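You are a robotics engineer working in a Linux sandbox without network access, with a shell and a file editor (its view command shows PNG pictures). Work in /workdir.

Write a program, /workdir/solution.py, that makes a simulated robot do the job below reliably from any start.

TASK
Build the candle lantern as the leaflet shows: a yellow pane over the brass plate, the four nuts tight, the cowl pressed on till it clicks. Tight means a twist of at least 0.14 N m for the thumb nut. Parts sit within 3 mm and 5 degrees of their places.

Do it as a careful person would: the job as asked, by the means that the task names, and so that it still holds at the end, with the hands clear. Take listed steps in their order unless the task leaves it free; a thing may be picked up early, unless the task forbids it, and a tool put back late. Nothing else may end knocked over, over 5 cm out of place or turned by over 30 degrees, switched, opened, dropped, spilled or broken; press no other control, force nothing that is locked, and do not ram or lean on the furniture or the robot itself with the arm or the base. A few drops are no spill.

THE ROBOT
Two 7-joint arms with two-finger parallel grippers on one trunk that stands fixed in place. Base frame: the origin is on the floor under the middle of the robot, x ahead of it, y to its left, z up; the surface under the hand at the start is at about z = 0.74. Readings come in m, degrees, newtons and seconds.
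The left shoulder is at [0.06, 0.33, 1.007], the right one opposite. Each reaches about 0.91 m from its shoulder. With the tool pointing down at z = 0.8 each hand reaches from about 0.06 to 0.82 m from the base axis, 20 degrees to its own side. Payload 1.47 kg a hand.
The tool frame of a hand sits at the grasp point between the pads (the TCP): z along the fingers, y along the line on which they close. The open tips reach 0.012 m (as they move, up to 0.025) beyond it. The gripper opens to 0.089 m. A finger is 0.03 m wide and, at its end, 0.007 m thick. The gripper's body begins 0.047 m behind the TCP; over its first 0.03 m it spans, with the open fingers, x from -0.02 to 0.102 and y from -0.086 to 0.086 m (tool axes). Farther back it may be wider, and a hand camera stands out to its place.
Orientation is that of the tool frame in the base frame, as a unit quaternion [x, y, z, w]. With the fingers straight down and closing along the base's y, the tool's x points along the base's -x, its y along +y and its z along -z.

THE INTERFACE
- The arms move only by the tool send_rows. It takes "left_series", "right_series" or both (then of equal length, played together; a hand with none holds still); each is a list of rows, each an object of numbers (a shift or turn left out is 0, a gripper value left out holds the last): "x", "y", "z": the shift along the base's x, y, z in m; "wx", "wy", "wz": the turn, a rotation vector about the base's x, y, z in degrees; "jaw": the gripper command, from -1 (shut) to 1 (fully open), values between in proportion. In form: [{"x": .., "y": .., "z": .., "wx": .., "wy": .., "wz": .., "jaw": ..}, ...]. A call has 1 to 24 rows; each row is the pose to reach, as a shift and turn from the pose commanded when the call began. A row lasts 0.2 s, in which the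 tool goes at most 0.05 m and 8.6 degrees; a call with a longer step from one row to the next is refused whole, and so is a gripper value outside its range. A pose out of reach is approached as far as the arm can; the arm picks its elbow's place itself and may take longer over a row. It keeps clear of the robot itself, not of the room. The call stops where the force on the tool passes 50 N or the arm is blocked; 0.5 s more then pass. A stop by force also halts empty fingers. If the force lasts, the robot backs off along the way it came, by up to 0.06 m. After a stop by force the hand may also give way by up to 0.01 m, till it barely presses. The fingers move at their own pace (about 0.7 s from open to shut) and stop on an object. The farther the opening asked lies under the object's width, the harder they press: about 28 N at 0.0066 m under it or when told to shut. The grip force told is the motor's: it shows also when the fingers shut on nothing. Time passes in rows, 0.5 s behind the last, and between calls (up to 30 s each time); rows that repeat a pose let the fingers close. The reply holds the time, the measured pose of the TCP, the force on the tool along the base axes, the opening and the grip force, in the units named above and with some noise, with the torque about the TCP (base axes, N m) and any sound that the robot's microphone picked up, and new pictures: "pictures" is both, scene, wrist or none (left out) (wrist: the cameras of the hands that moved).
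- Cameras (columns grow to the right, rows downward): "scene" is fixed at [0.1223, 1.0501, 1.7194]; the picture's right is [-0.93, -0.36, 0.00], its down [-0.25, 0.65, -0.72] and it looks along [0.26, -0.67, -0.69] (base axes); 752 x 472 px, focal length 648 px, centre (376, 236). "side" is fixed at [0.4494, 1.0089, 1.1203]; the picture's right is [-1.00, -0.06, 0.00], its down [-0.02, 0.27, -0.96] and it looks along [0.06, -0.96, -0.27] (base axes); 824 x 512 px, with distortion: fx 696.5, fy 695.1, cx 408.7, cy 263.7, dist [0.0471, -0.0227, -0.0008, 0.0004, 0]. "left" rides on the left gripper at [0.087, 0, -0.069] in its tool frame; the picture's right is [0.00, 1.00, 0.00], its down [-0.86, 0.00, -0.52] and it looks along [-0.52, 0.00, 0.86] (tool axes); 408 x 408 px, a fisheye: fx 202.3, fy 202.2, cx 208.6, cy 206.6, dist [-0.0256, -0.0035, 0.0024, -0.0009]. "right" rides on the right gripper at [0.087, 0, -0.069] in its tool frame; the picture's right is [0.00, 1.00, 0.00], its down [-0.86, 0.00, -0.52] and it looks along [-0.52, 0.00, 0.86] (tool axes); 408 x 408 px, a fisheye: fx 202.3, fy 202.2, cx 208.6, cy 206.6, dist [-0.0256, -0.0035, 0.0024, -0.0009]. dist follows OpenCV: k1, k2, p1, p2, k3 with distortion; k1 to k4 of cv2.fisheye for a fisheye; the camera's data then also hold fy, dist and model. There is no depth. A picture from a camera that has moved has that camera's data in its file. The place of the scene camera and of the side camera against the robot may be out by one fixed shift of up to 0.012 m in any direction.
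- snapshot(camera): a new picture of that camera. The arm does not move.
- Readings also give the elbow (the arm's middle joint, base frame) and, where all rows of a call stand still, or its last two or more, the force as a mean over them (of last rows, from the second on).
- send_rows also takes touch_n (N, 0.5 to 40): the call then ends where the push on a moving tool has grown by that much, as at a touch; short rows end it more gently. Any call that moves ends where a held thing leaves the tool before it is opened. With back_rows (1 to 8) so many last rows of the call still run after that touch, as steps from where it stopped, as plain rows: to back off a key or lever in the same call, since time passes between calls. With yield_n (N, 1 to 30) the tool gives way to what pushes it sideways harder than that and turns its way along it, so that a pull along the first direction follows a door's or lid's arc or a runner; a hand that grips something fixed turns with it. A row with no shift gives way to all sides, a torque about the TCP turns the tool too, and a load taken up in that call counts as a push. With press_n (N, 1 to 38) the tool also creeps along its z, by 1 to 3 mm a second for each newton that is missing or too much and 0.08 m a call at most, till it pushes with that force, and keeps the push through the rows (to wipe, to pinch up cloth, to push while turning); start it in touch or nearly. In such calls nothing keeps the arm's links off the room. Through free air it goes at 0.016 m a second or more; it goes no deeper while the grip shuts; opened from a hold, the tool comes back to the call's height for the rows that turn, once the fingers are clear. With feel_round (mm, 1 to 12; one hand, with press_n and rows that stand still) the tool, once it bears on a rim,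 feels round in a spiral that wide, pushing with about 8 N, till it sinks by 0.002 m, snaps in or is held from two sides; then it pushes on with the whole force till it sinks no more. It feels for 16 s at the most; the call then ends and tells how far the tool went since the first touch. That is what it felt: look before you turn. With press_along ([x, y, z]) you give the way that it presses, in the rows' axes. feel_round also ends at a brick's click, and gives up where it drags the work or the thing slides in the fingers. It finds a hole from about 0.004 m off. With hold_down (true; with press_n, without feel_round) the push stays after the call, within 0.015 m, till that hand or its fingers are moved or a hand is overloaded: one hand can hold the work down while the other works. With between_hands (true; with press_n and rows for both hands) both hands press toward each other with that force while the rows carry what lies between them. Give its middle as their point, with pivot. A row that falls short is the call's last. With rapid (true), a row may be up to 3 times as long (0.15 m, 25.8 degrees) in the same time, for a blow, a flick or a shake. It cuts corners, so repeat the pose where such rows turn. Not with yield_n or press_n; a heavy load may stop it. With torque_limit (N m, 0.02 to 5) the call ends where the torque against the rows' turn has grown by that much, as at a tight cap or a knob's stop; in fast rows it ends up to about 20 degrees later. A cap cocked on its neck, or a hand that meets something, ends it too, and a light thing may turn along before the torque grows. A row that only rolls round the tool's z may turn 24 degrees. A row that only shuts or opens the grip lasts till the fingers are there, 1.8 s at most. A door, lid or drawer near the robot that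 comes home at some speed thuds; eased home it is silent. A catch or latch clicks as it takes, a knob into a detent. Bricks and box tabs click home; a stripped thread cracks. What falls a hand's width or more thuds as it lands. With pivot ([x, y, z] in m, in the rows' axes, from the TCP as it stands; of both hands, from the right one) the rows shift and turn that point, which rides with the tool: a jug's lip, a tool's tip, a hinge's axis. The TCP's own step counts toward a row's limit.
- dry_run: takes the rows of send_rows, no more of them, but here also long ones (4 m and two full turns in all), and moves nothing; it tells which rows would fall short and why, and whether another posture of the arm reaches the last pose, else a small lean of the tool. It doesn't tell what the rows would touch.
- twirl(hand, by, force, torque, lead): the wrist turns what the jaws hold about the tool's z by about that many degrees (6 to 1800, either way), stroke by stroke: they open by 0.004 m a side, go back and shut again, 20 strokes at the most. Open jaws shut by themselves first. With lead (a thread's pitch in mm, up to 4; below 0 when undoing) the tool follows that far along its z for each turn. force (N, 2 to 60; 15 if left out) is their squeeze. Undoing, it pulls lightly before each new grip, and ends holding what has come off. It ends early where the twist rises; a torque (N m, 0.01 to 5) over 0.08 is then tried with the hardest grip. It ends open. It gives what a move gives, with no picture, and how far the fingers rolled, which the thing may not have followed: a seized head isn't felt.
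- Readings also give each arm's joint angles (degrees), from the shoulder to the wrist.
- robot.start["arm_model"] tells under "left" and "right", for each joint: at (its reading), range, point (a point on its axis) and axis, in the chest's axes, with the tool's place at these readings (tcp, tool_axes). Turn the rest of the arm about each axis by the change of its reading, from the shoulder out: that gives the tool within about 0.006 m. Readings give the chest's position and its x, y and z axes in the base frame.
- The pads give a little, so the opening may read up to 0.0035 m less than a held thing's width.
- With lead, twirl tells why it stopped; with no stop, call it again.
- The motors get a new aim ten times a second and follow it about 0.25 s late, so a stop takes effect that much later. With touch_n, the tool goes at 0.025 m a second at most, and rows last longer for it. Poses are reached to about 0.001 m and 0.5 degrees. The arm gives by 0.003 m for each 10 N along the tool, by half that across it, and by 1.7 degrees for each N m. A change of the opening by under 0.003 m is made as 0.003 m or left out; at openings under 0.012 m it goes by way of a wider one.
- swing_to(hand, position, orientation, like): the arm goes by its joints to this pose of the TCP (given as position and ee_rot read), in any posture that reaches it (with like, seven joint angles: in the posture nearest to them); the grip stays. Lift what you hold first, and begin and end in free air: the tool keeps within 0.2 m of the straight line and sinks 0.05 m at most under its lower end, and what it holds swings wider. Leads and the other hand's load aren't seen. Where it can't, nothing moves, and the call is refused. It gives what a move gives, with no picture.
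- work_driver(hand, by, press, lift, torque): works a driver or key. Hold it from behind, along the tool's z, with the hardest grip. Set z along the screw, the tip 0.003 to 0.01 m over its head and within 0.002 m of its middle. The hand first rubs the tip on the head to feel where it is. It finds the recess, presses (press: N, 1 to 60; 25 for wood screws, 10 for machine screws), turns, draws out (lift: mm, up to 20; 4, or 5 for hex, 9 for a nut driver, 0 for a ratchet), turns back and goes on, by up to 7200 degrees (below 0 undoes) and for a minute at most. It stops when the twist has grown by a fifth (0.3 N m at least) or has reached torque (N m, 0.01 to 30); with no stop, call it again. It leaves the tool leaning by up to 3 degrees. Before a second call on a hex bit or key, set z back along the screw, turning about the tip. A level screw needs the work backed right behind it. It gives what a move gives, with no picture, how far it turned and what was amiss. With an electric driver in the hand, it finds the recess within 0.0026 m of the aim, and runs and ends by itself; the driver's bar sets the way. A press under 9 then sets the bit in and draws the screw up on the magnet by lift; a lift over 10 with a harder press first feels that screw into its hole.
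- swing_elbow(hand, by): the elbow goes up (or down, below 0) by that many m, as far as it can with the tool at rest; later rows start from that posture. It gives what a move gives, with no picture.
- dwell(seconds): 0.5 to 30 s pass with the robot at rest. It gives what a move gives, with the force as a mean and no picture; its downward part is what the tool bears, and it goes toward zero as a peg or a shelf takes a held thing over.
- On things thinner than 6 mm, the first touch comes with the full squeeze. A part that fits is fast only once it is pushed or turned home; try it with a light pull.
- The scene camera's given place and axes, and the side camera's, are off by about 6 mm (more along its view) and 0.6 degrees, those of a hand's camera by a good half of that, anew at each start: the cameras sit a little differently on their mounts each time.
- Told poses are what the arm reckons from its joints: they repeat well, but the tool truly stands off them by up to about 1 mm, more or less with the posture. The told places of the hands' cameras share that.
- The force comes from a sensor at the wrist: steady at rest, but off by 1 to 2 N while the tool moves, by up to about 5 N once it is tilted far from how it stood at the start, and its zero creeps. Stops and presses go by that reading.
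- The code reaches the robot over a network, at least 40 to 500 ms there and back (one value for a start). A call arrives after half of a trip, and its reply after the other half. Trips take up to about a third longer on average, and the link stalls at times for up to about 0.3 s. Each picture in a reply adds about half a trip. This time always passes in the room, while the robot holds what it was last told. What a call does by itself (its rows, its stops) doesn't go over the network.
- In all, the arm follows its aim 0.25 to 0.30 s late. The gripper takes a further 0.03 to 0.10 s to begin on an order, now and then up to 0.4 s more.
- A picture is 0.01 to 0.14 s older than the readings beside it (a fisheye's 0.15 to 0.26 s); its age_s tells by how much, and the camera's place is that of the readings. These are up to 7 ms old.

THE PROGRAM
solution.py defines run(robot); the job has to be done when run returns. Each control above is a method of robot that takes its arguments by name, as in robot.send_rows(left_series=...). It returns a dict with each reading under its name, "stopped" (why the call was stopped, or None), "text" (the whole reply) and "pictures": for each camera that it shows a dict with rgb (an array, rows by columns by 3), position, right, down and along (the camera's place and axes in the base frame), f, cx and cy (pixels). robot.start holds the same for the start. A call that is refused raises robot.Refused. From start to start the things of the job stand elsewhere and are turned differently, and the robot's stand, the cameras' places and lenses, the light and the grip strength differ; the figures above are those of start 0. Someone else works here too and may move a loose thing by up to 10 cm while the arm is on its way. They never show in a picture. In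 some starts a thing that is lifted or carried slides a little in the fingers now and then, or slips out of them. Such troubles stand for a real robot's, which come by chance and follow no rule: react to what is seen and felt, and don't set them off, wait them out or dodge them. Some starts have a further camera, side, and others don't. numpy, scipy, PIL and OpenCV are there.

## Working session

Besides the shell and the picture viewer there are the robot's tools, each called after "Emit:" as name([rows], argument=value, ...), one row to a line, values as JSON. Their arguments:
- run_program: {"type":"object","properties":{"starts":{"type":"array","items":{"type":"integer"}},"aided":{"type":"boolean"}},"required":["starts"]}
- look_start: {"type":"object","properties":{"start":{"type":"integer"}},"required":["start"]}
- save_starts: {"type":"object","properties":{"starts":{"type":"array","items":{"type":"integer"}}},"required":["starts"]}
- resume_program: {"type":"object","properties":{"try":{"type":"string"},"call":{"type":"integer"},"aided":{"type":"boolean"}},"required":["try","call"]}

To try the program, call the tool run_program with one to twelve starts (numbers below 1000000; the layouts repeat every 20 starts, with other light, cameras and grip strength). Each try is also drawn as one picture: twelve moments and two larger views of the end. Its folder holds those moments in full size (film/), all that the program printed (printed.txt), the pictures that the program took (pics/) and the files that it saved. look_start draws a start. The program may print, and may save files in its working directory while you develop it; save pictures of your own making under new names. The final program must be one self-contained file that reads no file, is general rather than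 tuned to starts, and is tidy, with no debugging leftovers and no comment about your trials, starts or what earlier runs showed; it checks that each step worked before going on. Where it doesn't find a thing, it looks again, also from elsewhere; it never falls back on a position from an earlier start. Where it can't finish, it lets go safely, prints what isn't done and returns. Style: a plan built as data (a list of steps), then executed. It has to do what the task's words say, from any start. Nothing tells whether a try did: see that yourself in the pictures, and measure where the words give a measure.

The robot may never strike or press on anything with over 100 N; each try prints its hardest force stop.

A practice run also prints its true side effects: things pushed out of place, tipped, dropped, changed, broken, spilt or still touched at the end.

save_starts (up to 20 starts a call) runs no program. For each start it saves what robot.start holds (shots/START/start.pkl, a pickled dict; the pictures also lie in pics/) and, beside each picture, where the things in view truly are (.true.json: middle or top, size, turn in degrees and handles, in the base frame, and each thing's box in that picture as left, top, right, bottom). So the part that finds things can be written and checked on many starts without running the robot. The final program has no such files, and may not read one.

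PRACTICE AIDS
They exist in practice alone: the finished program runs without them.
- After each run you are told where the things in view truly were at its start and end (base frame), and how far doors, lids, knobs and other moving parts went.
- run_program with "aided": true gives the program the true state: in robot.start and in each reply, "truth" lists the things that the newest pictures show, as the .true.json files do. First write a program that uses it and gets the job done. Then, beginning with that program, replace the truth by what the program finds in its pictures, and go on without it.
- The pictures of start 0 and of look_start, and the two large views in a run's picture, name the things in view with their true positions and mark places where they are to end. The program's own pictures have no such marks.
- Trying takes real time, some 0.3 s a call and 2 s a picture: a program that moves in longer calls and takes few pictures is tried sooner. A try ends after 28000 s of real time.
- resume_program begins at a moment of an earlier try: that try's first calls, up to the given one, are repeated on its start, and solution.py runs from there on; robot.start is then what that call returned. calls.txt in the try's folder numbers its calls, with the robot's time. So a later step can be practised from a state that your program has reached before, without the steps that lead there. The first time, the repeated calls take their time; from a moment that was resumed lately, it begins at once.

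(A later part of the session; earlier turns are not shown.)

```bash
cd /workdir && wc -l src/*.py && cat src/a_geometry.py src/b_shapes.py
```

```text
   106 src/a_geometry.py
   137 src/b_shapes.py
   203 src/c_parts.py
   251 src/d_vision.py
   208 src/e_finder.py
   101 src/e_hunt.py
   199 src/f_hand.py
   267 src/g_bench.py
   531 src/h_builder.py
    56 src/i_plan.py
  2059 total
import contextlib
import functools
import itertools
import math
from dataclasses import dataclass, field

import cv2
import numpy as np
from scipy import ndimage
from scipy.spatial.transform import Rotation

# ---------------------------------------------------------------------------
# Poses: 4 x 4 matrices, lengths in metres, angles in degrees
# ---------------------------------------------------------------------------

MM = 0.001
UP = np.array([0.0, 0.0, 1.0])
FLIP = np.diag([-1.0, 1.0, -1.0, 1.0])


def pose(x=0.0, y=0.0, z=0.0, yaw=0.0):
    c, s = math.cos(math.radians(yaw)), math.sin(math.radians(yaw))
    return np.array([[c, -s, 0, x], [s, c, 0, y], [0, 0, 1, z], [0, 0, 0, 1.0]])


def downward(x, y, z, yaw):
    """A tool pose with the fingers straight down; at yaw 0 the camera is on the robot's side."""
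    return pose(x, y, z, yaw) @ FLIP


def compose(rotation, position):
    matrix = np.eye(4)
    matrix[:3, :3], matrix[:3, 3] = rotation, position
    return matrix


def turn(vector):
    """The pose that only turns, by a rotation vector in degrees."""
    return compose(Rotation.from_rotvec(vector, degrees=True).as_matrix(), 0.0)


def inverse(matrix):
    return np.linalg.inv(matrix)


def apply(matrix, points):
    return np.asarray(points) @ matrix[:3, :3].T + matrix[:3, 3]


def shifted(matrix, x=0.0, y=0.0, z=0.0):
    return pose(x, y, z) @ matrix


def at_height(matrix, z):
    return shifted(matrix, z=z - matrix[2, 3])


def yaw_of(matrix):
    return math.degrees(math.atan2(-matrix[0, 1], matrix[1, 1]))


def tilt_of(matrix):
    return math.degrees(math.acos(min(1.0, max(-1.0, matrix[2, 2]))))


def lean_of(tool):
    return 180.0 - tilt_of(tool)


def unleaned(tool):
    return downward(*tool[:3, 3], yaw_of(tool))


def drawn_back(tool, distance):
    return tool @ pose(z=-distance)


def wrap(angle, period=360.0):
    return (angle + period / 2) % period - period / 2


def difference(goal, start):
    """Shift and rotation vector (degrees), in base axes, that lead from start to goal."""
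    rotation = Rotation.from_matrix(goal[:3, :3] @ start[:3, :3].T)
    return goal[:3, 3] - start[:3, 3], rotation.as_rotvec(degrees=True)


def nudged(matrix, step):
    """The pose after a step (shift, rotation vector in radians) along its own axes."""
    return matrix @ compose(Rotation.from_rotvec(step[3:]).as_matrix(), step[:3])


def offset_from(reference, matrix):
    """The inverse of nudged."""
    local = inverse(reference) @ matrix
    return np.r_[local[:3, 3], Rotation.from_matrix(local[:3, :3]).as_rotvec()]


def unit(vectors):
    return vectors / np.maximum(np.linalg.norm(vectors, axis=-1, keepdims=True), 1e-12)


def apart(a, b):
    """The distance between two poses, seen from above."""
    return float(np.linalg.norm(a[:2, 3] - b[:2, 3]))


# ---------------------------------------------------------------------------
# Shapes: convex solids (for hiding and clearance) and the edges that a camera sees
# ---------------------------------------------------------------------------

TABLE, WOOD, BRASS, TIN, WAX, COPPER, BLACK, YELLOW, TEAL, HOLE, PALE, THREAD, GREY, PAPER, ROBOT = range(15)


def rectangle(half_x, half_y, x=0.0, y=0.0):
    return np.array([[x + half_x, y + half_y], [x - half_x, y + half_y],
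                     [x - half_x, y - half_y], [x + half_x, y - half_y]])


def polygon(radius, x=0.0, y=0.0, sides=20):
    angles = np.arange(sides) * 2 * np.pi / sides
    return np.c_[x + radius * np.cos(angles), y + radius * np.sin(angles)]


class Shape:
    """A rigid thing in its own frame, whose origin is the middle of its foot."""

    def __init__(self):
        self.solids, self.lines, self.rings, self.drums = [], [], [], []

    def solid(self, material, low, z0, z1, high=None, smooth=False):
        """A convex solid between the outline low at z0 and the outline high at z1."""
        a = np.c_[low, np.full(len(low), z0)]
        b = np.c_[low if high is None else high, np.full(len(low), z1)]
        sides = unit(np.cross(np.roll(a, -1, 0) - a, b - a))
        normals = np.vstack([UP, -UP, sides])
        offsets = np.r_[z1, -z0, (sides * a).sum(1)]
        faces = np.round((normals + 1) * 2) @ [1, 5, 25]
        if smooth:
            faces[2:] = 125
        corners = np.vstack([a, b])
        middle = corners.mean(0)
        radius = np.linalg.norm(corners - middle, axis=1).max()
        self.solids.append((material, normals, offsets, faces, middle, radius, corners))
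        return self

    def outline(self, points, z):
        loop = np.c_[points, np.full(len(points), z)]
        self.lines += list(zip(loop, np.roll(loop, -1, 0)))
        return self

    def cage(self, low, z0, z1, high=None):
        high = low if high is None else high
        self.lines += [(np.r_[a, z0], np.r_[b, z1]) for a, b in zip(low, high)]
        return self.outline(low, z0).outline(high, z1)

    def block(self, material, low, z0, z1, high=None):
        return self.solid(material, low, z0, z1, high).cage(low, z0, z1, high)

    def ring(self, radius, z, x=0.0, y=0.0):
        self.rings.append((x, y, z, radius))
        return self

    def drum(self, material, radius, z0, z1, x=0.0, y=0.0, rims=True):
        self.solid(material, polygon(radius, x, y, 24 if radius > 5 * MM else 10), z0, z1, smooth=True)
        self.drums.append((x, y, z0, z1, radius))
        return self.ring(radius, z0, x, y).ring(radius, z1, x, y) if rims else self

    def add(self, other, place):
        """Take in another shape, which stands upright at place."""
        rotation, shift = place[:3, :3], place[:3, 3]
        for material, normals, offsets, faces, middle, radius, corners in other.solids:
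            normals = normals @ rotation.T
            self.solids.append((material, normals, offsets + normals @ shift, faces,
                                apply(place, middle), radius, apply(place, corners)))
        self.lines += [(apply(place, a), apply(place, b)) for a, b in other.lines]
        self.rings += [(*apply(place, ring[:3]), ring[3]) for ring in other.rings]
        self.drums += [(*apply(place, (x, y, z0)), z1 + shift[2], radius) for x, y, z0, z1, radius in other.drums]
        return self

    def distance(self, points):
        """Roughly how far points are outside the shape."""
        return np.min([(points @ normals.T - offsets).max(1) for _, normals, offsets, *_ in self.solids], 0)

    def corners(self):
        return np.vstack([solid[6] for solid in self.solids])

    def surface(self):
        """Points strewn evenly over the outside, and the normals there."""
        corners, skin = self.corners(), 0.5 * MM
        points = np.random.default_rng(0).uniform(corners.min(0) - skin, corners.max(0) + skin, (40000, 3))
        points = points[np.abs(self.distance(points) - skin / 2) < skin / 2][:360]
        slopes = [self.distance(points + 1e-6 * axis) - self.distance(points) for axis in np.eye(3)]
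        return points, unit(np.transpose(slopes))

    def edge_points(self, eye, step):
        """Points along all edges for a camera at eye, their directions, and the edge that each is on."""
        lines = list(self.lines)
        for x, y, z0, z1, radius in self.drums:
            distance = math.hypot(eye[0] - x, eye[1] - y)
            if distance > 1.2 * radius:
                for sign in (1, -1):
                    angle = math.atan2(eye[1] - y, eye[0] - x) + sign * math.acos(radius / distance)
                    foot = [x + radius * math.cos(angle), y + radius * math.sin(angle)]
                    lines.append((np.r_[foot, z0], np.r_[foot, z1]))
        points, directions = [], []
        for a, b in lines:
            count = max(1, round(math.dist(a, b) / step))
            points.append(a + np.outer((np.arange(count) + 0.5) / count, b - a))
            directions.append(np.tile(unit(b - a), (count, 1)))
        for x, y, z, radius in self.rings:
            count = 6 * max(2, round(radius / step))
            for spokes in np.split(np.c_[polygon(1.0, sides=count), np.zeros(count)], 6):
                points.append([x, y, z] + radius * spokes)
                directions.append(np.cross(UP, spokes))
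        labels = np.repeat(np.arange(len(points)), [len(edge) for edge in points])
        return np.vstack(points), np.vstack(directions), labels


def cast(scene, eye, rays):
    """Distance, material and face of what each ray meets first; scene lists (shape, pose)."""
    depth = np.full(len(rays), np.inf)
    material = np.full(len(rays), TABLE)
    face = np.zeros(len(rays))
    for shape, place in scene:
        origin, local = apply(inverse(place), eye), rays @ place[:3, :3]
        for kind, normals, offsets, faces, middle, radius, _ in shape.solids:
            to_middle = middle - origin
            along = local @ to_middle
            near = np.flatnonzero((to_middle @ to_middle - along ** 2 < radius ** 2) & (along > -radius))
            if not len(near):
                continue
            slope = local[near] @ normals.T
            slope[np.abs(slope) < 1e-9] = 1e-9
            reach = (offsets - normals @ origin) / slope
            entries = np.where(slope < 0, reach, -np.inf)
            entry = entries.max(1)
            hit = (entry < np.where(slope > 0, reach, np.inf).min(1)) & (entry > 0) & (entry < depth[near])
            index = near[hit]
            depth[index], material[index], face[index] = entry[hit], kind, faces[entries[hit].argmax(1)]
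    return depth, material, face
```

```bash
cd /workdir && cat src/c_parts.py
```

```text
# ---------------------------------------------------------------------------
# The kit and the gripper
# ---------------------------------------------------------------------------

TABLE_HEIGHT = 0.74
HALF, PLATE_TOP, ROD, ROD_TOP = 62 * MM, 16 * MM, 46 * MM, 123 * MM
POST_LENGTH, PANE_HEIGHT, FRAME_THICKNESS = 90 * MM, 86 * MM, 10 * MM
CORNERS = [(ROD, ROD), (-ROD, ROD), (-ROD, -ROD), (ROD, -ROD)]
FILM = 0.05 * MM


def square(half, x=0.0, y=0.0):
    return rectangle(half, half, x, y)


def base_shape():
    shape = Shape().block(WOOD, square(HALF), 0, PLATE_TOP)
    for x, y in CORNERS:
        shape.drum(BRASS, 2.05 * MM, PLATE_TOP, 111 * MM, x, y, rims=False)
        shape.drum(THREAD, 2.45 * MM, 111 * MM, ROD_TOP - MM, x, y)
    return shape


def post_shape():
    """The grooves are in the faces towards +x and +y."""
    h, w, d = 10 * MM, 2.22 * MM, 6 * MM
    shape = Shape()
    for x0, x1, y0, y1 in [(-h, d, -h, d), (d, h, -h, -w), (d, h, w, h), (-h, -w, d, h), (w, d, d, h)]:
        shape.solid(WOOD, rectangle((x1 - x0) / 2, (y1 - y0) / 2, (x0 + x1) / 2, (y0 + y1) / 2), 0, POST_LENGTH)
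    section = [(h, h), (w, h), (w, d), (-w, d), (-w, h), (-h, h), (-h, -h), (h, -h), (h, -w), (d, -w), (d, w), (h, w)]
    shape.cage(np.array(section), 0, POST_LENGTH)
    return shape.solid(HOLE, polygon(3.1 * MM), -FILM, POST_LENGTH + FILM).ring(3.1 * MM, POST_LENGTH)


def pane_shape(colour):
    chamfer = 3 * MM
    wide, narrow = rectangle(39.4 * MM, 1.4 * MM), rectangle(39.4 * MM - chamfer, 1.4 * MM)
    shape = Shape().block(colour, narrow, 0, chamfer, wide).block(colour, wide, PANE_HEIGHT - chamfer, PANE_HEIGHT, narrow)
    shape.lines += [(np.r_[corner, chamfer], np.r_[corner, PANE_HEIGHT - chamfer]) for corner in wide]
    return shape.solid(colour, wide, chamfer, PANE_HEIGHT - chamfer)


def frame_shape():
    window, shape = 32 * MM, Shape()
    for middle in ((HALF + window) / 2, -(HALF + window) / 2):
        shape.solid(WOOD, rectangle((HALF - window) / 2, HALF, middle, 0), 0, FRAME_THICKNESS)
        shape.solid(WOOD, rectangle(window, (HALF - window) / 2, 0, middle), 0, FRAME_THICKNESS)
    for x, y in CORNERS:
        hole = square(3.35 * MM, x, y)
        shape.solid(HOLE, hole, 0, FRAME_THICKNESS + FILM).outline(hole, FRAME_THICKNESS)
    return shape.cage(square(HALF), 0, FRAME_THICKNESS).cage(square(window), 0, FRAME_THICKNESS)


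def nut_shape():
    shape = Shape().drum(BRASS, 7 * MM, 0, 4 * MM).drum(BRASS, 11 * MM, 4 * MM, 14 * MM)
    return shape.solid(HOLE, polygon(2.5 * MM), -FILM, 14 * MM + FILM).ring(2.5 * MM, 14 * MM)


def hood_shape():
    shape = Shape().block(COPPER, square(30.5 * MM), 0, 6 * MM).block(COPPER, square(35 * MM), 6 * MM, 8.3 * MM)
    shape.block(COPPER, square(35 * MM), 8.3 * MM, 30 * MM, square(13 * MM))
    return shape.drum(COPPER, 11.8 * MM, 30 * MM, 49.3 * MM)


def cowl_shape():
    shape = Shape().drum(BLACK, 15 * MM, 0, 8.3 * MM).drum(BLACK, 17.7 * MM, 8.3 * MM, 18 * MM)
    return shape.solid(BLACK, polygon(17.7 * MM), 18 * MM, 24 * MM, polygon(3 * MM), smooth=True)


def dish_shape():
    shape = Shape().drum(TIN, 23 * MM, 0.7 * MM, 16 * MM)
    return shape.solid(GREY, polygon(20 * MM, sides=32), 3 * MM, 16 * MM + FILM).ring(20 * MM, 16 * MM)


def candle_shape():
    return Shape().drum(WAX, 18.6 * MM, 2.4 * MM, 44.5 * MM)


def post_rack_shape():
    shape = Shape().block(PALE, rectangle(102 * MM, 18.5 * MM), 0, 10 * MM)
    for x in (-75, -25, 25, 75):
        shape.drum(BRASS, 2 * MM, 10 * MM, 30 * MM, x * MM)
    return shape


def tip_reach(gap):
    """How far the fingertips stand beyond the TCP at this opening."""
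    return float(np.interp(gap, [0, 0.022, 0.036, 0.049, 0.067, 0.078, 0.089],
                           [0.0247, 0.0253, 0.0246, 0.023, 0.0194, 0.0163, 0.0125]))


@functools.lru_cache(64)
def gripper_shape(gap):
    """The fingers with their links, the body and the camera, in the tool frame."""
    tip = tip_reach(gap)
    shape = Shape()
    for side in (1, -1):
        def slab(half_x, inner, outer):
            return rectangle(half_x, (outer - inner) / 2, 0, side * ((gap + inner + outer) / 2))

        shape.solid(ROBOT, slab(0.016, 0.0, 0.0075), tip - 0.04, tip)
        shape.solid(ROBOT, slab(0.016, 0.003, 0.012), tip - 0.05, tip - 0.009)
        shape.solid(ROBOT, slab(0.02, 0.004, 0.052 - 0.12 * gap), -0.08, -0.035)
        shape.solid(ROBOT, slab(0.02, 0.004, 0.05), -0.04, tip - 0.038, slab(0.018, 0.004, 0.02))
    shape.solid(ROBOT, rectangle(0.04, 0.05), -0.075, -0.045, rectangle(0.022, 0.05))
    shape.solid(ROBOT, rectangle(0.04, 0.05), -0.25, -0.075)
    shape.solid(ROBOT, rectangle(0.02, 0.018, 0.086), -0.25, -0.05)
    return shape.solid(ROBOT, rectangle(0.075, 0.03), -0.25, -0.09)


def leaflet_shape():
    """The leaflet and the room behind it; its lower edge runs along y, and it leans back towards +x."""
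    return Shape().block(PAPER, rectangle(0.12, 0.205, 0.12), 0, 0.26, rectangle(0.05, 0.205, 0.19))


@dataclass(eq=False)
class Grip:
    """A pose of the tool in the frame of a part."""
    place: np.ndarray
    width: float            # between the pads
    room: float = 16 * MM   # how much wider the fingers open to pass the part
    doubt: float = 0.0      # counts against it when a grip is chosen


ROUND, SIDES = tuple(range(0, 360, 15)), (0, 90, 180, 270)
SIDEWAYS = turn([0, -90, 0])


def grips_round(tips, width, headings, *more):
    """The grips whose fingertips have the pose tips, turned about the part's axis."""
    return [Grip(pose(yaw=heading) @ drawn_back(tips, tip_reach(width)), width, *more) for heading in headings]


def side_grips(width, waist, digs, headings=ROUND, room=12 * MM):
    """Grips that leave the part free above its waist; the fingertips pass its axis by one of digs, best by the first."""
    return [grip for rank, dig in enumerate(digs) for grip in
            grips_round(pose(-dig * MM, 0, waist * MM - 15 * MM) @ SIDEWAYS @ pose(yaw=180), width * MM, headings, room, 3.0 * rank)]


def foot_grips(width, waist, headings=ROUND):
    return grips_round(pose(z=waist * MM), width * MM, headings)


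@dataclass(eq=False)
class Kind:
    """A sort of part: how it is recognised, and how it is gripped."""
    name: str
    shape: Shape
    colour: int
    level: float            # the height at which its section tells it best
    period: float           # the turn about the upright after which it is the same again; 0 if it is round
    count: int = 1
    width: float = 0.0      # between the pads
    tips: float = 0.0       # the fingertips' height above its foot
    headings: tuple = ROUND
    offsets: tuple = (0.0,)
    stand: float = 0.0      # the height of its foot in its rack
    waist: float = 0.0      # the height that parts the fingers of two hands when one gives it to the other
    odd_grips: list = ()    # for when it lies on its side or upside down
    flip_axis: tuple = ()   # half a turn about this axis leaves it the same

    def __post_init__(self):
        self.height = self.shape.corners()[:, 2].max()
        self.centre = UP * self.height / 2
        self.flips = [np.eye(4)]
        if self.flip_axis:
            self.flips.append(pose(*self.centre) @ turn(180 * unit(np.array(self.flip_axis))) @ pose(*-self.centre))

    def grips(self, lean=0.0, above=0.0):
        """Its grips from above, with the fingertips no lower than above."""
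        tips = max(above, self.tips) + 0.015 * abs(math.sin(math.radians(lean)))
        return [grip for offset in self.offsets
                for grip in grips_round(downward(0, offset, tips, 0) @ turn([0, lean, 0]), self.width, self.headings)]


DIAGONAL = ROD * math.sqrt(2)
PANE = dict(level=72 * MM, period=180, count=2, width=3 * MM, tips=50 * MM, headings=(0, 180), stand=8 * MM,
            waist=48 * MM, flip_axis=(0, 1, 0),
            odd_grips=[*side_grips(78.8, 48, (7, 2.8), (90, 270), 7 * MM), *side_grips(78.8, 28, (7, 2.8), (90, 270), 7 * MM),
                       *side_grips(3, 46, (-15, -28), (0, 180))])
BASE = Kind("base", base_shape(), WOOD, 10 * MM, 90, 1, 4.5 * MM, 85 * MM, (45, 135, 225, 315), (DIAGONAL, -DIAGONAL))
DISH = Kind("dish", dish_shape(), GREY, 13 * MM, 0, 1, 46 * MM, 6 * MM,
            waist=7.5 * MM, odd_grips=side_grips(46, 7.5, (10,)) + foot_grips(46, 7.5))
CANDLE = Kind("candle", candle_shape(), WAX, 30 * MM, 0, 1, 38 * MM, 17 * MM,
              waist=21 * MM, odd_grips=side_grips(38, 21, (12, 5)) + foot_grips(38, 21))
POST = Kind("post", post_shape(), WOOD, 70 * MM, 360, 4, 20 * MM, 52 * MM, SIDES, stand=10 * MM, waist=48 * MM, flip_axis=(1, 1, 0),
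            odd_grips=side_grips(20, 48, (7, 0), SIDES) + side_grips(20, 22, (7, 0), SIDES))
YELLOW_PANE = Kind("yellow pane", pane_shape(YELLOW), YELLOW, **PANE)
TEAL_PANE = Kind("teal pane", pane_shape(TEAL), TEAL, **PANE)
FRAME = Kind("frame", frame_shape(), WOOD, 7 * MM, 90, 1, 30 * MM, 1.5 * MM, SIDES, (47 * MM, -47 * MM), flip_axis=(1, 1, 0),
             odd_grips=grips_round(pose(36 * MM, 0, 5 * MM) @ SIDEWAYS @ pose(yaw=90), 10 * MM, SIDES))
NUT = Kind("nut", nut_shape(), BRASS, 10 * MM, 0, 4, 22 * MM, 3.5 * MM,
           waist=8.5 * MM, odd_grips=side_grips(22, 8.5, (7,)) + foot_grips(22, 8.5))
HOOD = Kind("hood", hood_shape(), COPPER, 8 * MM, 90, 1, 24 * MM, 33 * MM,
            waist=18 * MM, odd_grips=side_grips(70, 18, (0, -15), SIDES) + foot_grips(70, 18, SIDES))
COWL = Kind("cowl", cowl_shape(), BLACK, 13 * MM, 0, 1, 36 * MM, 5 * MM,
            waist=12 * MM, odd_grips=side_grips(36, 12, (7, 3)) + foot_grips(36, 12))
LEAFLET = Kind("leaflet", leaflet_shape(), PAPER, 3 * MM, 180)
POST_RACK = Kind("post rack", post_rack_shape(), PALE, 0, 180)
PANE_RACK = Kind("pane rack", Shape().block(PALE, rectangle(44.5 * MM, 68 * MM), 0, 20 * MM), PALE, 0, 180)
PANES, RACKS = (YELLOW_PANE, TEAL_PANE), (POST_RACK, PANE_RACK)
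```

```bash
cd /workdir && cat src/f_hand.py src/i_plan.py
```

```text
# ---------------------------------------------------------------------------
# A hand: its moves, its fingers and its camera
# ---------------------------------------------------------------------------

OPEN, TOUCH = 0.089, 3.5
WRIST_HEIGHT, WRIST_OFFSET = 0.247, 0.076
EASY_REACH, FULL_REACH, NEAR_REACH = 0.625, 0.643, 0.14
ROLL_LIMIT = 155.0
MOUNT = pose(0.0867, 0, -0.069) @ turn([0, -31.14, 0]) @ pose(yaw=90)


def jaw_for(width):
    return min(1.0, 2 * width / OPEN - 1)


class Trouble(Exception):
    """A step did not work; it may be tried again."""


class Lost(Trouble):
    """A part is not where it was thought to be; spot is where to look for it first."""

    def __init__(self, message, part=None, spot=None):
        super().__init__(message)
        self.part, self.spot = part, part.middle if part and spot is None else spot


class OutOfReach(Trouble):
    """The arm falls short of a pose."""


class Hand:
    def __init__(self, robot, name):
        self.robot, self.name = robot, name
        self.side = 1 if name == "left" else -1
        start = robot.start
        self.shoulder = np.add(start["chest position"], start["arm_model"][name]["point"][0])
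        self.mount = Unknown(MOUNT, 4 * MM, 0.4)
        self.held, self.span, self.heard = None, 0.0, ""       # span is the width of what it holds
        self.read(start)

    def read(self, reply):
        def reading(key):
            return reply[f"{self.name}_{key}"]

        self.tool = compose(Rotation.from_quat(reading("ee_rot")).as_matrix(), reading("position"))
        self.aim = self.tool
        self.gap, self.joints, self.elbow = reading("finger_gap"), reading("joint angles"), np.array(reading("elbow"))
        self.force, self.torque = np.array(reading("contact_force")), np.array(reading("wrist_torque"))
        self.reply, self.stopped = reply, reply["stopped"]
        self.heard += str(reply.get("heard", ""))
        if reply.get("heard"): dbg("heard", reply["heard"])
        if self.held and (self.gap < 0.5 * self.span or "left the tool" in (self.stopped or "")):
            dbg("DROP", self.held.kind.name, self.gap, self.tool[:3, 3])
            part, self.held = self.held, None
            raise Lost(f"the {part.kind.name} slipped out of the fingers", part, self.tool[:3, 3])

    @property
    def wrist(self):
        """The last joint's angle, which grows as the hand turns anticlockwise."""
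        return self.side * self.joints[6]

    def look(self):
        picture = self.robot.snapshot(camera=self.name)["pictures"][self.name]
        axes = Rotation.from_matrix(np.c_[picture["right"], picture["down"], picture["along"]]).as_matrix()
        self.tool = compose(axes @ MOUNT[:3, :3].T, self.tool[:3, 3])
        load = [(self.held.shape, self.tool @ self.held.value)] if self.held else []
        return View(picture, self.tool, self.mount, self.gap, load)

    def hanging(self, tool=None):
        """How far the fingertips or what they hold reach below the TCP."""
        up = (self.tool if tool is None else tool)[2, :3]
        points = gripper_shape(0.02).corners()
        if self.held:
            points = np.vstack([points, apply(self.held.value, self.held.shape.corners())])
        return -(points @ up).min()

    def bearing(self, tool):
        return math.degrees(math.atan2(tool[1, 3] - self.shoulder[1], tool[0, 3] - self.shoulder[0]))

    def roll(self, tool):
        """The last joint's angle from the middle of its range, with the arm in one upright plane."""
        return wrap(yaw_of(tool) - self.bearing(tool) + 180.0)

    def stretch(self, tool):
        """The distance from the shoulder to the wrist."""
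        flange = tool[:3, 3] - WRIST_HEIGHT * tool[:3, 2] - self.shoulder
        outward = flange - tool[:3, 2] * (flange @ tool[:3, 2])
        return float(np.linalg.norm(flange - WRIST_OFFSET * unit(outward)))

    def reaches(self, tool, limit=FULL_REACH):
        return NEAR_REACH < self.stretch(tool) < limit and abs(self.roll(tool)) < ROLL_LIMIT

    def send(self, path, jaw=None, **options):
        """One call through the poses of path. Rows count from the commanded pose, so that is kept track of."""
        rows = []
        for goal in path:
            row = dict(zip(("x", "y", "z", "wx", "wy", "wz"), np.concatenate(difference(goal, self.aim)).tolist()))
            rows.append(row if jaw is None else dict(row, jaw=jaw))
        self.read(self.robot.send_rows(**{self.name + "_series": rows}, **options))
        goal = at_height(path[-1], self.tool[2, 3]) if self.stopped and "touch_n" in options else path[-1]
        shift, rotation = difference(self.tool, goal)
        if "press_n" not in options and np.linalg.norm(shift) < 2 * MM and np.linalg.norm(rotation) < 1.0:
            self.aim = compose(turn(0.15 * rotation)[:3, :3] @ goal[:3, :3], goal[:3, 3] + 0.15 * shift)

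    def line(self, start, goal, pace):
        """Poses from start to goal, turning the way that keeps the last joint off its ends."""
        begin = self.bearing(start) - 180.0 + self.wrist + wrap(self.roll(start) - self.wrist)
        end = self.bearing(goal) - 180.0 + self.roll(goal)
        if abs(wrap(end - begin)) < 3.0:
            end = begin + wrap(end - begin)
        first, last = (pose(yaw=-yaw) @ compose(tool[:3, :3], 0.0) for yaw, tool in ((begin, start), (end, goal)))
        lean, shift = difference(last, first)[1], goal[:3, 3] - start[:3, 3]
        count = max(1, math.ceil(max(np.linalg.norm(shift) / pace, math.hypot(end - begin, *lean) / 8.0)))
        return [pose(*(start[:3, 3] + share * shift), begin + share * (end - begin)) @ turn(share * lean) @ first
                for share in np.arange(1, count + 1) / count]

    def move(self, goal, pace=0.04, jaw=None):
        """Go straight to goal through free air and come to rest there."""
        for _ in range(6):
            path = self.line(self.aim, goal, pace)
            self.send(path[:21] + path[-1:] * (len(path) <= 21), jaw)
            if self.stopped:
                raise Trouble(f"the {self.name} hand was stopped: {self.stopped}")
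            if len(path) > 6:
                self.raise_elbow()
            shift, rotation = difference(goal, self.tool)
            if np.linalg.norm(shift) < 2.5 * MM and np.linalg.norm(rotation) < 1.2:
                return
        raise OutOfReach(f"the {self.name} hand does not get to {np.round(goal[:3, 3], 3)}")

    def swing(self, goal):
        """Go to goal by the joints if there is a way, ending with the elbow up."""
        posture = [-self.side * self.bearing(goal), 5.0, 0.0, 110.0, 0.0, 65.0, self.side * self.roll(goal)]
        orientation = Rotation.from_matrix(goal[:3, :3]).as_quat().tolist()
        with contextlib.suppress(self.robot.Refused):
            self.read(self.robot.swing_to(hand=self.name, position=goal[:3, 3].tolist(), orientation=orientation, like=posture))

    def raise_elbow(self):
        """Bring the elbow back up when it has wandered to one side, where it might meet a wall."""
        aside = pose(yaw=self.bearing(self.tool))[:3, 1] @ (self.elbow - self.shoulder)
        if abs(aside) > 0.06:
            aim = self.aim
            try:
                self.read(self.robot.swing_elbow(hand=self.name, by=0.2))
            except self.robot.Refused as e:
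                dbg("NOTE elbow refused", e)
            dbg("elbow", self.name, aside, pose(yaw=self.bearing(self.tool))[:3, 1] @ (self.elbow - self.shoulder), self.joints, difference(self.tool, aim), say(self.reply))

    def open(self, width=OPEN):
        self.send([self.aim], jaw=jaw_for(width))

    def shut(self):
        self.send([self.aim] * 2, jaw=-1.0)

    def twist(self, angle, pace, **options):
        """Roll about the tool's axis, clockwise as seen from behind."""
        count = max(1, math.ceil(abs(angle) / pace))
        self.send([self.aim @ pose(yaw=angle * row / count) for row in range(1, count + 1)], **options)

    def feel(self, radius):
        """Press lightly and feel round for a hole; returns how far the hand sank from the first touch."""
        self.send([self.aim] * 2, press_n=5, feel_round=radius / MM)
        dbg("felt", say(self.reply))
        return -self.reply.get(f"the {self.name} tool went since the first touch", [0, 0, 0])[2]

    def settle(self, goal, points):
        """Come to rest at goal so that points of the tool frame are well over where they belong.

        Each approach ends with another small error, so it is repeated until the error is small enough.
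        """
        for attempt in range(16):
            misses = (apply(self.tool, points) - apply(goal, points))[:, :2]
            if np.linalg.norm(misses, axis=1).max() < (0.25 + 0.025 * attempt) * MM:
                break
            twisted = (np.linalg.norm(misses - misses.mean(0), axis=1).max() > 0.2 * MM
                       or np.linalg.norm(difference(goal, self.tool)[1]) > 0.45)
            centred = goal[:3, 3] + (goal[:3, :3] - self.tool[:3, :3]) @ points.mean(0)
            aim = goal if twisted else compose(self.aim[:3, :3], centred)
            self.send([shifted(aim, z=0.01) @ pose(yaw=2.0 * twisted), aim, aim])
        dbg("settled", attempt, np.linalg.norm(misses, axis=1).max() * 1000, difference(goal, self.tool)[1])

    def advance(self, goal, pace):
        """Go to goal along the fingers, until a touch; returns by how much the hand falls short."""
        self.send(self.line(self.aim, goal, pace) + [goal], touch_n=TOUCH)
        return (inverse(self.tool) @ goal)[2, 3]

    def lower(self, legs, touch):
        """Go straight down until a touch; legs lists (height of the TCP to reach, length of a row)."""
        heights = [self.aim[2, 3]]
        for height, pace in legs:
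            if height < heights[-1]:
                heights += list(np.linspace(heights[-1], height, math.ceil((heights[-1] - height) / pace) + 1)[1:])
        heights = heights[1:] + heights[-1:]
        for first in range(0, len(heights), 24):
            self.send([at_height(self.aim, height) for height in heights[first:first + 24]], touch_n=touch)
            if self.stopped:
                return


# ---------------------------------------------------------------------------
# The plan
# ---------------------------------------------------------------------------

RECESS, POCKET = 13 * MM, 13 * MM
POST_TOP = POCKET + POST_LENGTH
FRAME_TOP = POST_TOP + FRAME_THICKNESS
HOOD_FOOT = FRAME_TOP - 6.5 * MM
COWL_FOOT = HOOD_FOOT + 41 * MM


@dataclass
class Step:
    name: str
    action: object
    arguments: tuple = ()


def make_plan():
    """The leaflet's steps, in the frame of a base whose brass plate is on its -y side."""
    def fit_in(name, *seat):
        return Step(name, Builder.install, (Seat(*seat),))

    plan = [Step("find the parts", Builder.find_kit),
            Step("have the base within reach and find its brass plate", Builder.bring_base),
            fit_in("the dish into the recess", DISH, pose(z=RECESS), PLATE_TOP),
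            fit_in("the candle into the dish", CANDLE, pose(z=RECESS + 3 * MM), RECESS + 16 * MM, DISH)]
    for i, (x, y) in enumerate(CORNERS):
        plan.append(fit_in(f"post {i + 1} over its rod", POST, pose(x, y, POCKET, 180 + 90 * i), ROD_TOP))
    for i, (kind, yaw) in enumerate([(YELLOW_PANE, 0), (YELLOW_PANE, 180), (TEAL_PANE, 90), (TEAL_PANE, 270)]):
        plan.append(fit_in(f"{kind.name} {i % 2 + 1} into its grooves", kind, pose(yaw=yaw) @ pose(0, -ROD, PLATE_TOP), POST_TOP, POST))
    plan.append(fit_in("the frame over the rods", FRAME, pose(z=POST_TOP), ROD_TOP))
    for i, (x, y) in enumerate(CORNERS[::2] + CORNERS[1::2]):
        plan.append(fit_in(f"nut {i + 1} onto its rod", NUT, pose(x, y, FRAME_TOP), ROD_TOP, BASE, 5 * MM))
        plan.append(Step(f"nut {i + 1} tight", Builder.tighten, plan[-1].arguments))
    plan.append(fit_in("the hood into the frame", HOOD, pose(z=HOOD_FOOT), FRAME_TOP, FRAME))
    plan.append(fit_in("the cowl onto the chimney", COWL, pose(z=COWL_FOOT), HOOD_FOOT + 50 * MM, HOOD, 1.5 * MM, 25.0))
    plan.append(Step("the cowl clicked home", Builder.click, plan[-1].arguments))
    return plan


def run(robot):
    builder, plan, done = Builder(robot), make_plan(), 0
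    try:
        if STATE:
            restore(builder, STATE); done = STATE["step"]
        for step in plan[done:]:
            keep(builder, done)
            builder.carry_out(step)
            done += 1
    except (Trouble, robot.Refused) as trouble:
        print(f"Stopped, as {trouble}. Not done: " + "; ".join(step.name for step in plan[done:done + 1]))
    for hand in builder.hands:
        builder.park(hand)
```

```bash
cd /workdir && cat src/g_bench.py
```

```text
# ---------------------------------------------------------------------------
# The bench: what is where, moving over it, and looking
# ---------------------------------------------------------------------------

PARK = (0.28, 0.5, 1.05)
SURVEY = {"left": [(0.36, 0.44, -45), (0.54, 0.42, -135), (0.54, 0.20, 135), (0.36, 0.24, 45)],
          "right": [(0.36, -0.38, 45), (0.54, -0.36, 135), (0.54, -0.14, -135), (0.36, -0.12, -45)]}
SURVEY_HEIGHT = 1.0
KIT = (BASE, FRAME, HOOD, CANDLE, POST, TEAL_PANE, YELLOW_PANE, DISH, COWL, NUT)


def area_around(point, radius):
    return np.maximum(point[:2] - radius, SEARCH_AREA[0]), np.minimum(point[:2] + radius, SEARCH_AREA[1])


class Bench:
    def __init__(self, robot):
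        self.robot = robot
        self.hands = [Hand(robot, "left"), Hand(robot, "right")]
        self.parts, self.base = [], None
        self.table = SEARCH_AREA
        self.field = None       # an outline round the kit as it was laid out

    def standing(self, *without):
        return [part for part in self.parts if not part.held and part not in without]

    def lantern(self):
        return [part for part in self.parts if part.seat is not None]

    def loose(self, *kinds):
        return [part for part in self.standing() if part.kind in kinds and part.seat is None]

    def scene(self, *without):
        return scene_of(self.standing(*without))

    # Moving

    def clearance(self, tool, gap, *without):
        """The room between the gripper and the table or the things on it, up to 30 mm."""
        gripper = gripper_shape(gap)
        corners = apply(tool, gripper.corners())
        room = [0.03, 20 * (corners[:, 2].min() - TABLE_HEIGHT)]
        for part in self.standing(*without):
            if part.kind is LEAFLET:
                room.append(part.shape.distance(apply(inverse(part.value), corners)).min() - 8 * MM)
            elif apart(part.value, tool) < 0.35:
                local = apply(inverse(tool) @ part.value, part.cloud)
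                room.append(gripper.distance(local[np.hypot(local[:, 0], local[:, 1]) < 0.14]).min(initial=1.0))
                if corners[:, 2].min() < part.top and room[-1] < 0.07:
                    room.append(part.shape.distance(apply(inverse(part.value), corners)).min())
        return min(room)

    def travel_height(self, below=0.025):
        """The height of the TCP at which what hangs this far below it clears everything."""
        tops = [part.top for part in self.standing() if part.kind is not LEAFLET]
        return max(tops + [TABLE_HEIGHT + 0.1]) + 0.03 + below

    def cost(self, hand, tool, gap, below, *without):
        """How awkward it is to come down to this pose, at the last along the fingers; infinite if it cannot be done."""
        near = drawn_back(tool, 0.05)
        above = at_height(near, max(tool[2, 3], self.travel_height(below)))
        if not (hand.reaches(tool) and hand.reaches(above)):
            return math.inf
        room = math.inf
        for stage in (tool, near, above):
            room = min(room, self.clearance(stage, gap, *without))
            if room < 0.6 * MM:
                return math.inf
        roll = abs(hand.roll(tool)) / 120
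        return 0.01 / room + 0.2 * roll + roll ** 4 + max(0.0, hand.stretch(above) - 0.6) / 0.02 + lean_of(tool) / 10

    def other(self, hand):
        return self.hands[hand is self.hands[0]]

    def rise(self, hand):
        height = self.travel_height(hand.hanging())
        if hand.tool[2, 3] < height - 3 * MM:
            hand.move(at_height(hand.aim, height))

    def travel(self, hand, goal, jaw=None):
        """Bring the hand to where it is over goal and clear of everything, with the other hand out of the way."""
        self.park(self.other(hand))
        self.cross(hand, at_height(goal, max(self.travel_height(hand.hanging(goal)), goal[2, 3])), jaw)

    def cross(self, hand, goal, jaw=None):
        """Go over everything to goal. A hand that leans far is only turned while upright, or its wrist would flip."""
        self.rise(hand)
        if lean_of(hand.aim) > 30 and abs(wrap(yaw_of(goal) - yaw_of(hand.aim))) > 10:
            hand.move(unleaned(hand.aim))
        hand.raise_elbow()
        if lean_of(goal) > 30 and abs(wrap(yaw_of(goal) - yaw_of(hand.aim))) > 10:
            hand.move(unleaned(goal), jaw=jaw)
        hand.move(goal, jaw=jaw)

    def park(self, hand):
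        goal = downward(PARK[0], hand.side * PARK[1], PARK[2], 180)
        if apart(hand.tool, goal) > 0.02:
            self.cross(hand, goal)

    # Looking

    def survey(self):
        """Pictures of the whole table, from both hands."""
        views = []
        for hand in self.hands:
            for x, y, yaw in SURVEY[hand.name]:
                self.travel(hand, downward(x, y, SURVEY_HEIGHT, yaw), jaw=1.0)
                views.append(hand.look())
        return views

    def look_from(self, spot, bearing, distance):
        """A picture of spot from this side of it, as a list that is empty if no hand gets there."""
        eye = spot[:2] + distance * pose(yaw=bearing)[:2, 0]
        hands = [hand for hand in self.hands if hand.held] or sorted(self.hands, key=lambda hand: math.dist(hand.tool[:2, 3], eye))
        for hand, swivel in itertools.product(hands, (0, 35, -35)):
            tool = downward(*eye, self.travel_height(hand.hanging()), bearing + 180 + swivel) @ pose(-MOUNT[0, 3])
            if hand.reaches(tool, EASY_REACH) and self.clearance(tool, OPEN) > 0.02:
                self.travel(hand, tool, None if hand.held else 1.0)
                return [hand.look()]
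        return []

    def look_around(self, spot, distance=0.14, first=180):
        return [view for bearing in SIDES for view in self.look_from(spot, first + bearing, distance)]

    def refine(self, views, parts, extra=(), reaches=(5.0, 3.0, 1.5, 1.0)):
        unknowns = [view.slack for view in views] + list(extra)
        fit([(view, parts) for view in views], unknowns, self.scene(*parts), reaches)

    def find_kit(self):
        """Find every part, and with their help how the cameras sit on the hands."""
        for hand in reversed(self.hands):
            hand.swing(downward(0.36, hand.side * 0.44, PARK[2], 180))
        views, mounts = self.survey(), [hand.mount for hand in self.hands]
        self.parts = find_leaflet(views)
        large = []
        for kind in KIT[:4]:
            likely = (Part(kind, place) for _, place in candidates(views, kind, TABLE_HEIGHT, SEARCH_AREA))
            large += itertools.islice((part for part in likely if not part.overlaps(self.parts + large)), 1)
        for part in large:
            part.rest(4 * MM, 5)
        self.refine(views, large, mounts, (8.0, 6.0, 4.0, 2.5, 1.5))
        self.find_missing(views)
        for part in self.loose(*KIT):
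            part.rest(4 * MM, 5)
        self.refine(views, self.loose(*KIT), mounts, (3.0, 1.5, 1.0))
        dbg("mounts", *[offset_from(MOUNT, mount.value) * S6 for mount in mounts])
        self.parts, self.table = find_leaflet(views) + self.loose(*KIT), find_table(views)
        for bearing in (180, 270, 0, 90):
            if self.missing():
                views = views + [view for y in (0.4, 0.05, -0.3) for view in self.look_from(np.array([0.46, y]), bearing, 0.12)]
                self.find_missing(views)
        if self.missing():
            raise Trouble("not found: " + ", ".join(kind.name for kind in self.missing()))
        self.place_racks()
        corners = np.vstack([apply(part.value, part.shape.corners()) for part in self.parts if part.kind is not LEAFLET])
        self.field = cv2.convexHull(corners[:, :2].astype(np.float32))
        for post in self.loose(POST):
            self.find_grooves(views, post)

    def missing(self):
        """The kind of each part that is not accounted for."""
        return [kind for kind in KIT for _ in range(kind.count - sum(part.kind is kind for part in self.parts))]

    def find_missing(self, views):
        for kind in dict.fromkeys(self.missing()):
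            self.parts += recognise(views, kind, self.standing(), self.missing().count(kind))

    def place_racks(self):
        """The racks are under the posts and the panes."""
        for rack, kinds, across in ((POST_RACK, (POST,), 0), (PANE_RACK, PANES, 90)):
            spots = np.array([part.value[:2, 3] for part in self.loose(*kinds)])
            along = np.linalg.svd(spots - spots.mean(0))[2][0]
            yaw = math.degrees(math.atan2(along[1], along[0])) + across
            self.parts.append(Part(rack, pose(*spots.mean(0), TABLE_HEIGHT, yaw)))

    def find_grooves(self, views, post):
        """Turn the post's frame to where the pictures show its grooves; returns how clearly they do."""
        scores = groove_scores(views, post, self.scene(post))
        post.value = post.value @ pose(yaw=SIDES[scores.argmax()])
        dbg("grooves", scores)
        return np.diff(np.sort(scores))[-1]

    def find_plate(self, views):
        """Turn the base's frame so that the brass plate is on its -y side, or opposite, which serves as well."""
        tried = set()
        while True:
            scores = plate_scores(views, self.base, self.scene(self.base))
            on_x, on_y = scores[::2].max(), scores[1::2].max()
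            dbg("plate", scores * 100)
            if abs(on_x - on_y) > 0.02 and (max(on_x, on_y) > 0.015 or min(on_x, on_y) < -0.015):
                break
            if len(tried) == 4:
                raise Trouble("the brass plate is not to be seen")
            side = max(set(range(4)) - tried, key=lambda side: scores[side])
            tried.add(side)
            views = views + self.look_from(self.base.middle, yaw_of(self.base.value) + SIDES[side], HALF + 0.14)
        if on_x > on_y:
            self.move_lantern(self.base.value @ pose(yaw=90))

    def move_lantern(self, place):
        for part in self.lantern():
            part.value = place @ part.seat

    def sight_lantern(self, views):
        """Follow the lantern as a whole, then let each of its parts settle; returns whether it is there."""
        parts, back = self.lantern(), inverse(self.base.value)
        shape = Shape()
        for part in parts:
            shape.add(part.shape, back @ part.value)
        level = pose(*self.base.value[:2, 3], TABLE_HEIGHT, yaw_of(self.base.value))
        whole = Body(shape, level, (3 * MM, 3 * MM, 0.2 * MM), (*LEVEL, 3))
        others, slacks = self.scene(*parts) + views[-1].load, [view.slack for view in views]
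        fit([(view, [whole]) for view in views], slacks, others, (6.0, 4.0, 2.5, 1.5))
        if whole.support < 0.5:
            dbg("LANTERN LOST", whole)
            return False
        for part in parts:
            part.value = whole.value @ part.seat
            play, tilt, twist = (0.05, 0.02, 0.05) if part is self.base else (0.5, 0.35, 1.5) if part.kind is POST else (0.7, 0.05, 0.7)
            part.expect(np.array([play, play, 0.3]) * MM, (tilt, tilt, twist))
        fit([(view, parts) for view in views], slacks, others, (2.0, 1.5, 1.0))
        dbg("lantern", self.base, round(whole.support, 2))
        return True

    def seek_lantern(self):
        """Find the lantern again after it has been moved."""
        slab = next((part for part in self.lantern() if part.kind is FRAME), self.base)
        for distance in (0.14, 0.22):
            old, views = self.base.value, self.look_around(self.base.middle, distance)
            area = area_around(self.base.middle, distance + 0.1)
            for _, place in candidates(views, slab.kind, TABLE_HEIGHT + slab.seat[2, 3], area)[:4]:
                yaw = yaw_of(old) + wrap(yaw_of(place) - yaw_of(old), 90)
                self.move_lantern(pose(*place[:2, 3], TABLE_HEIGHT, yaw))
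                if self.sight_lantern(views):
                    return
            self.move_lantern(old)
        raise Trouble("the lantern is not to be found")

    def review(self, views, area):
        """Bring what is known about the things in the area up to date, and forget those that are no longer there."""
        def shown(part):
            return np.all((area[0] < part.middle[:2]) & (part.middle[:2] < area[1])) and len(best_views(views, part)) > 1

        if self.base and shown(self.base) and not self.sight_lantern(views):
            self.seek_lantern()
        for part in filter(shown, self.loose(*KIT)):
            if polish(views, part, self.scene(part), 3 * MM) < LIKELY or part.support < 0.4:
                dbg("gone", part)
                self.parts.remove(part)

    def seek(self, spot):
        """Look round spot, and then over the whole table, until every part is accounted for."""
        for area in ([] if spot is None else [area_around(spot, 0.2)]) + [self.table]:
            views = self.survey() if area is self.table else self.look_around(spot)
            self.review(views, area)
            for kind in self.missing():
                part = hunt(views, kind, self.standing(), area, self.table)
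                if part.rating > 0.1:
                    closer = part.views[:4] + self.look_around(part.middle, 0.11, 135)
                    part = hunt(closer, kind, self.standing(), area_around(part.middle, 0.1), self.table)
                    self.parts += [part] if part.rating > 0.38 else []
            for post in self.loose(POST):
                self.find_grooves(post.views, post)
            if not self.missing():
                return
```

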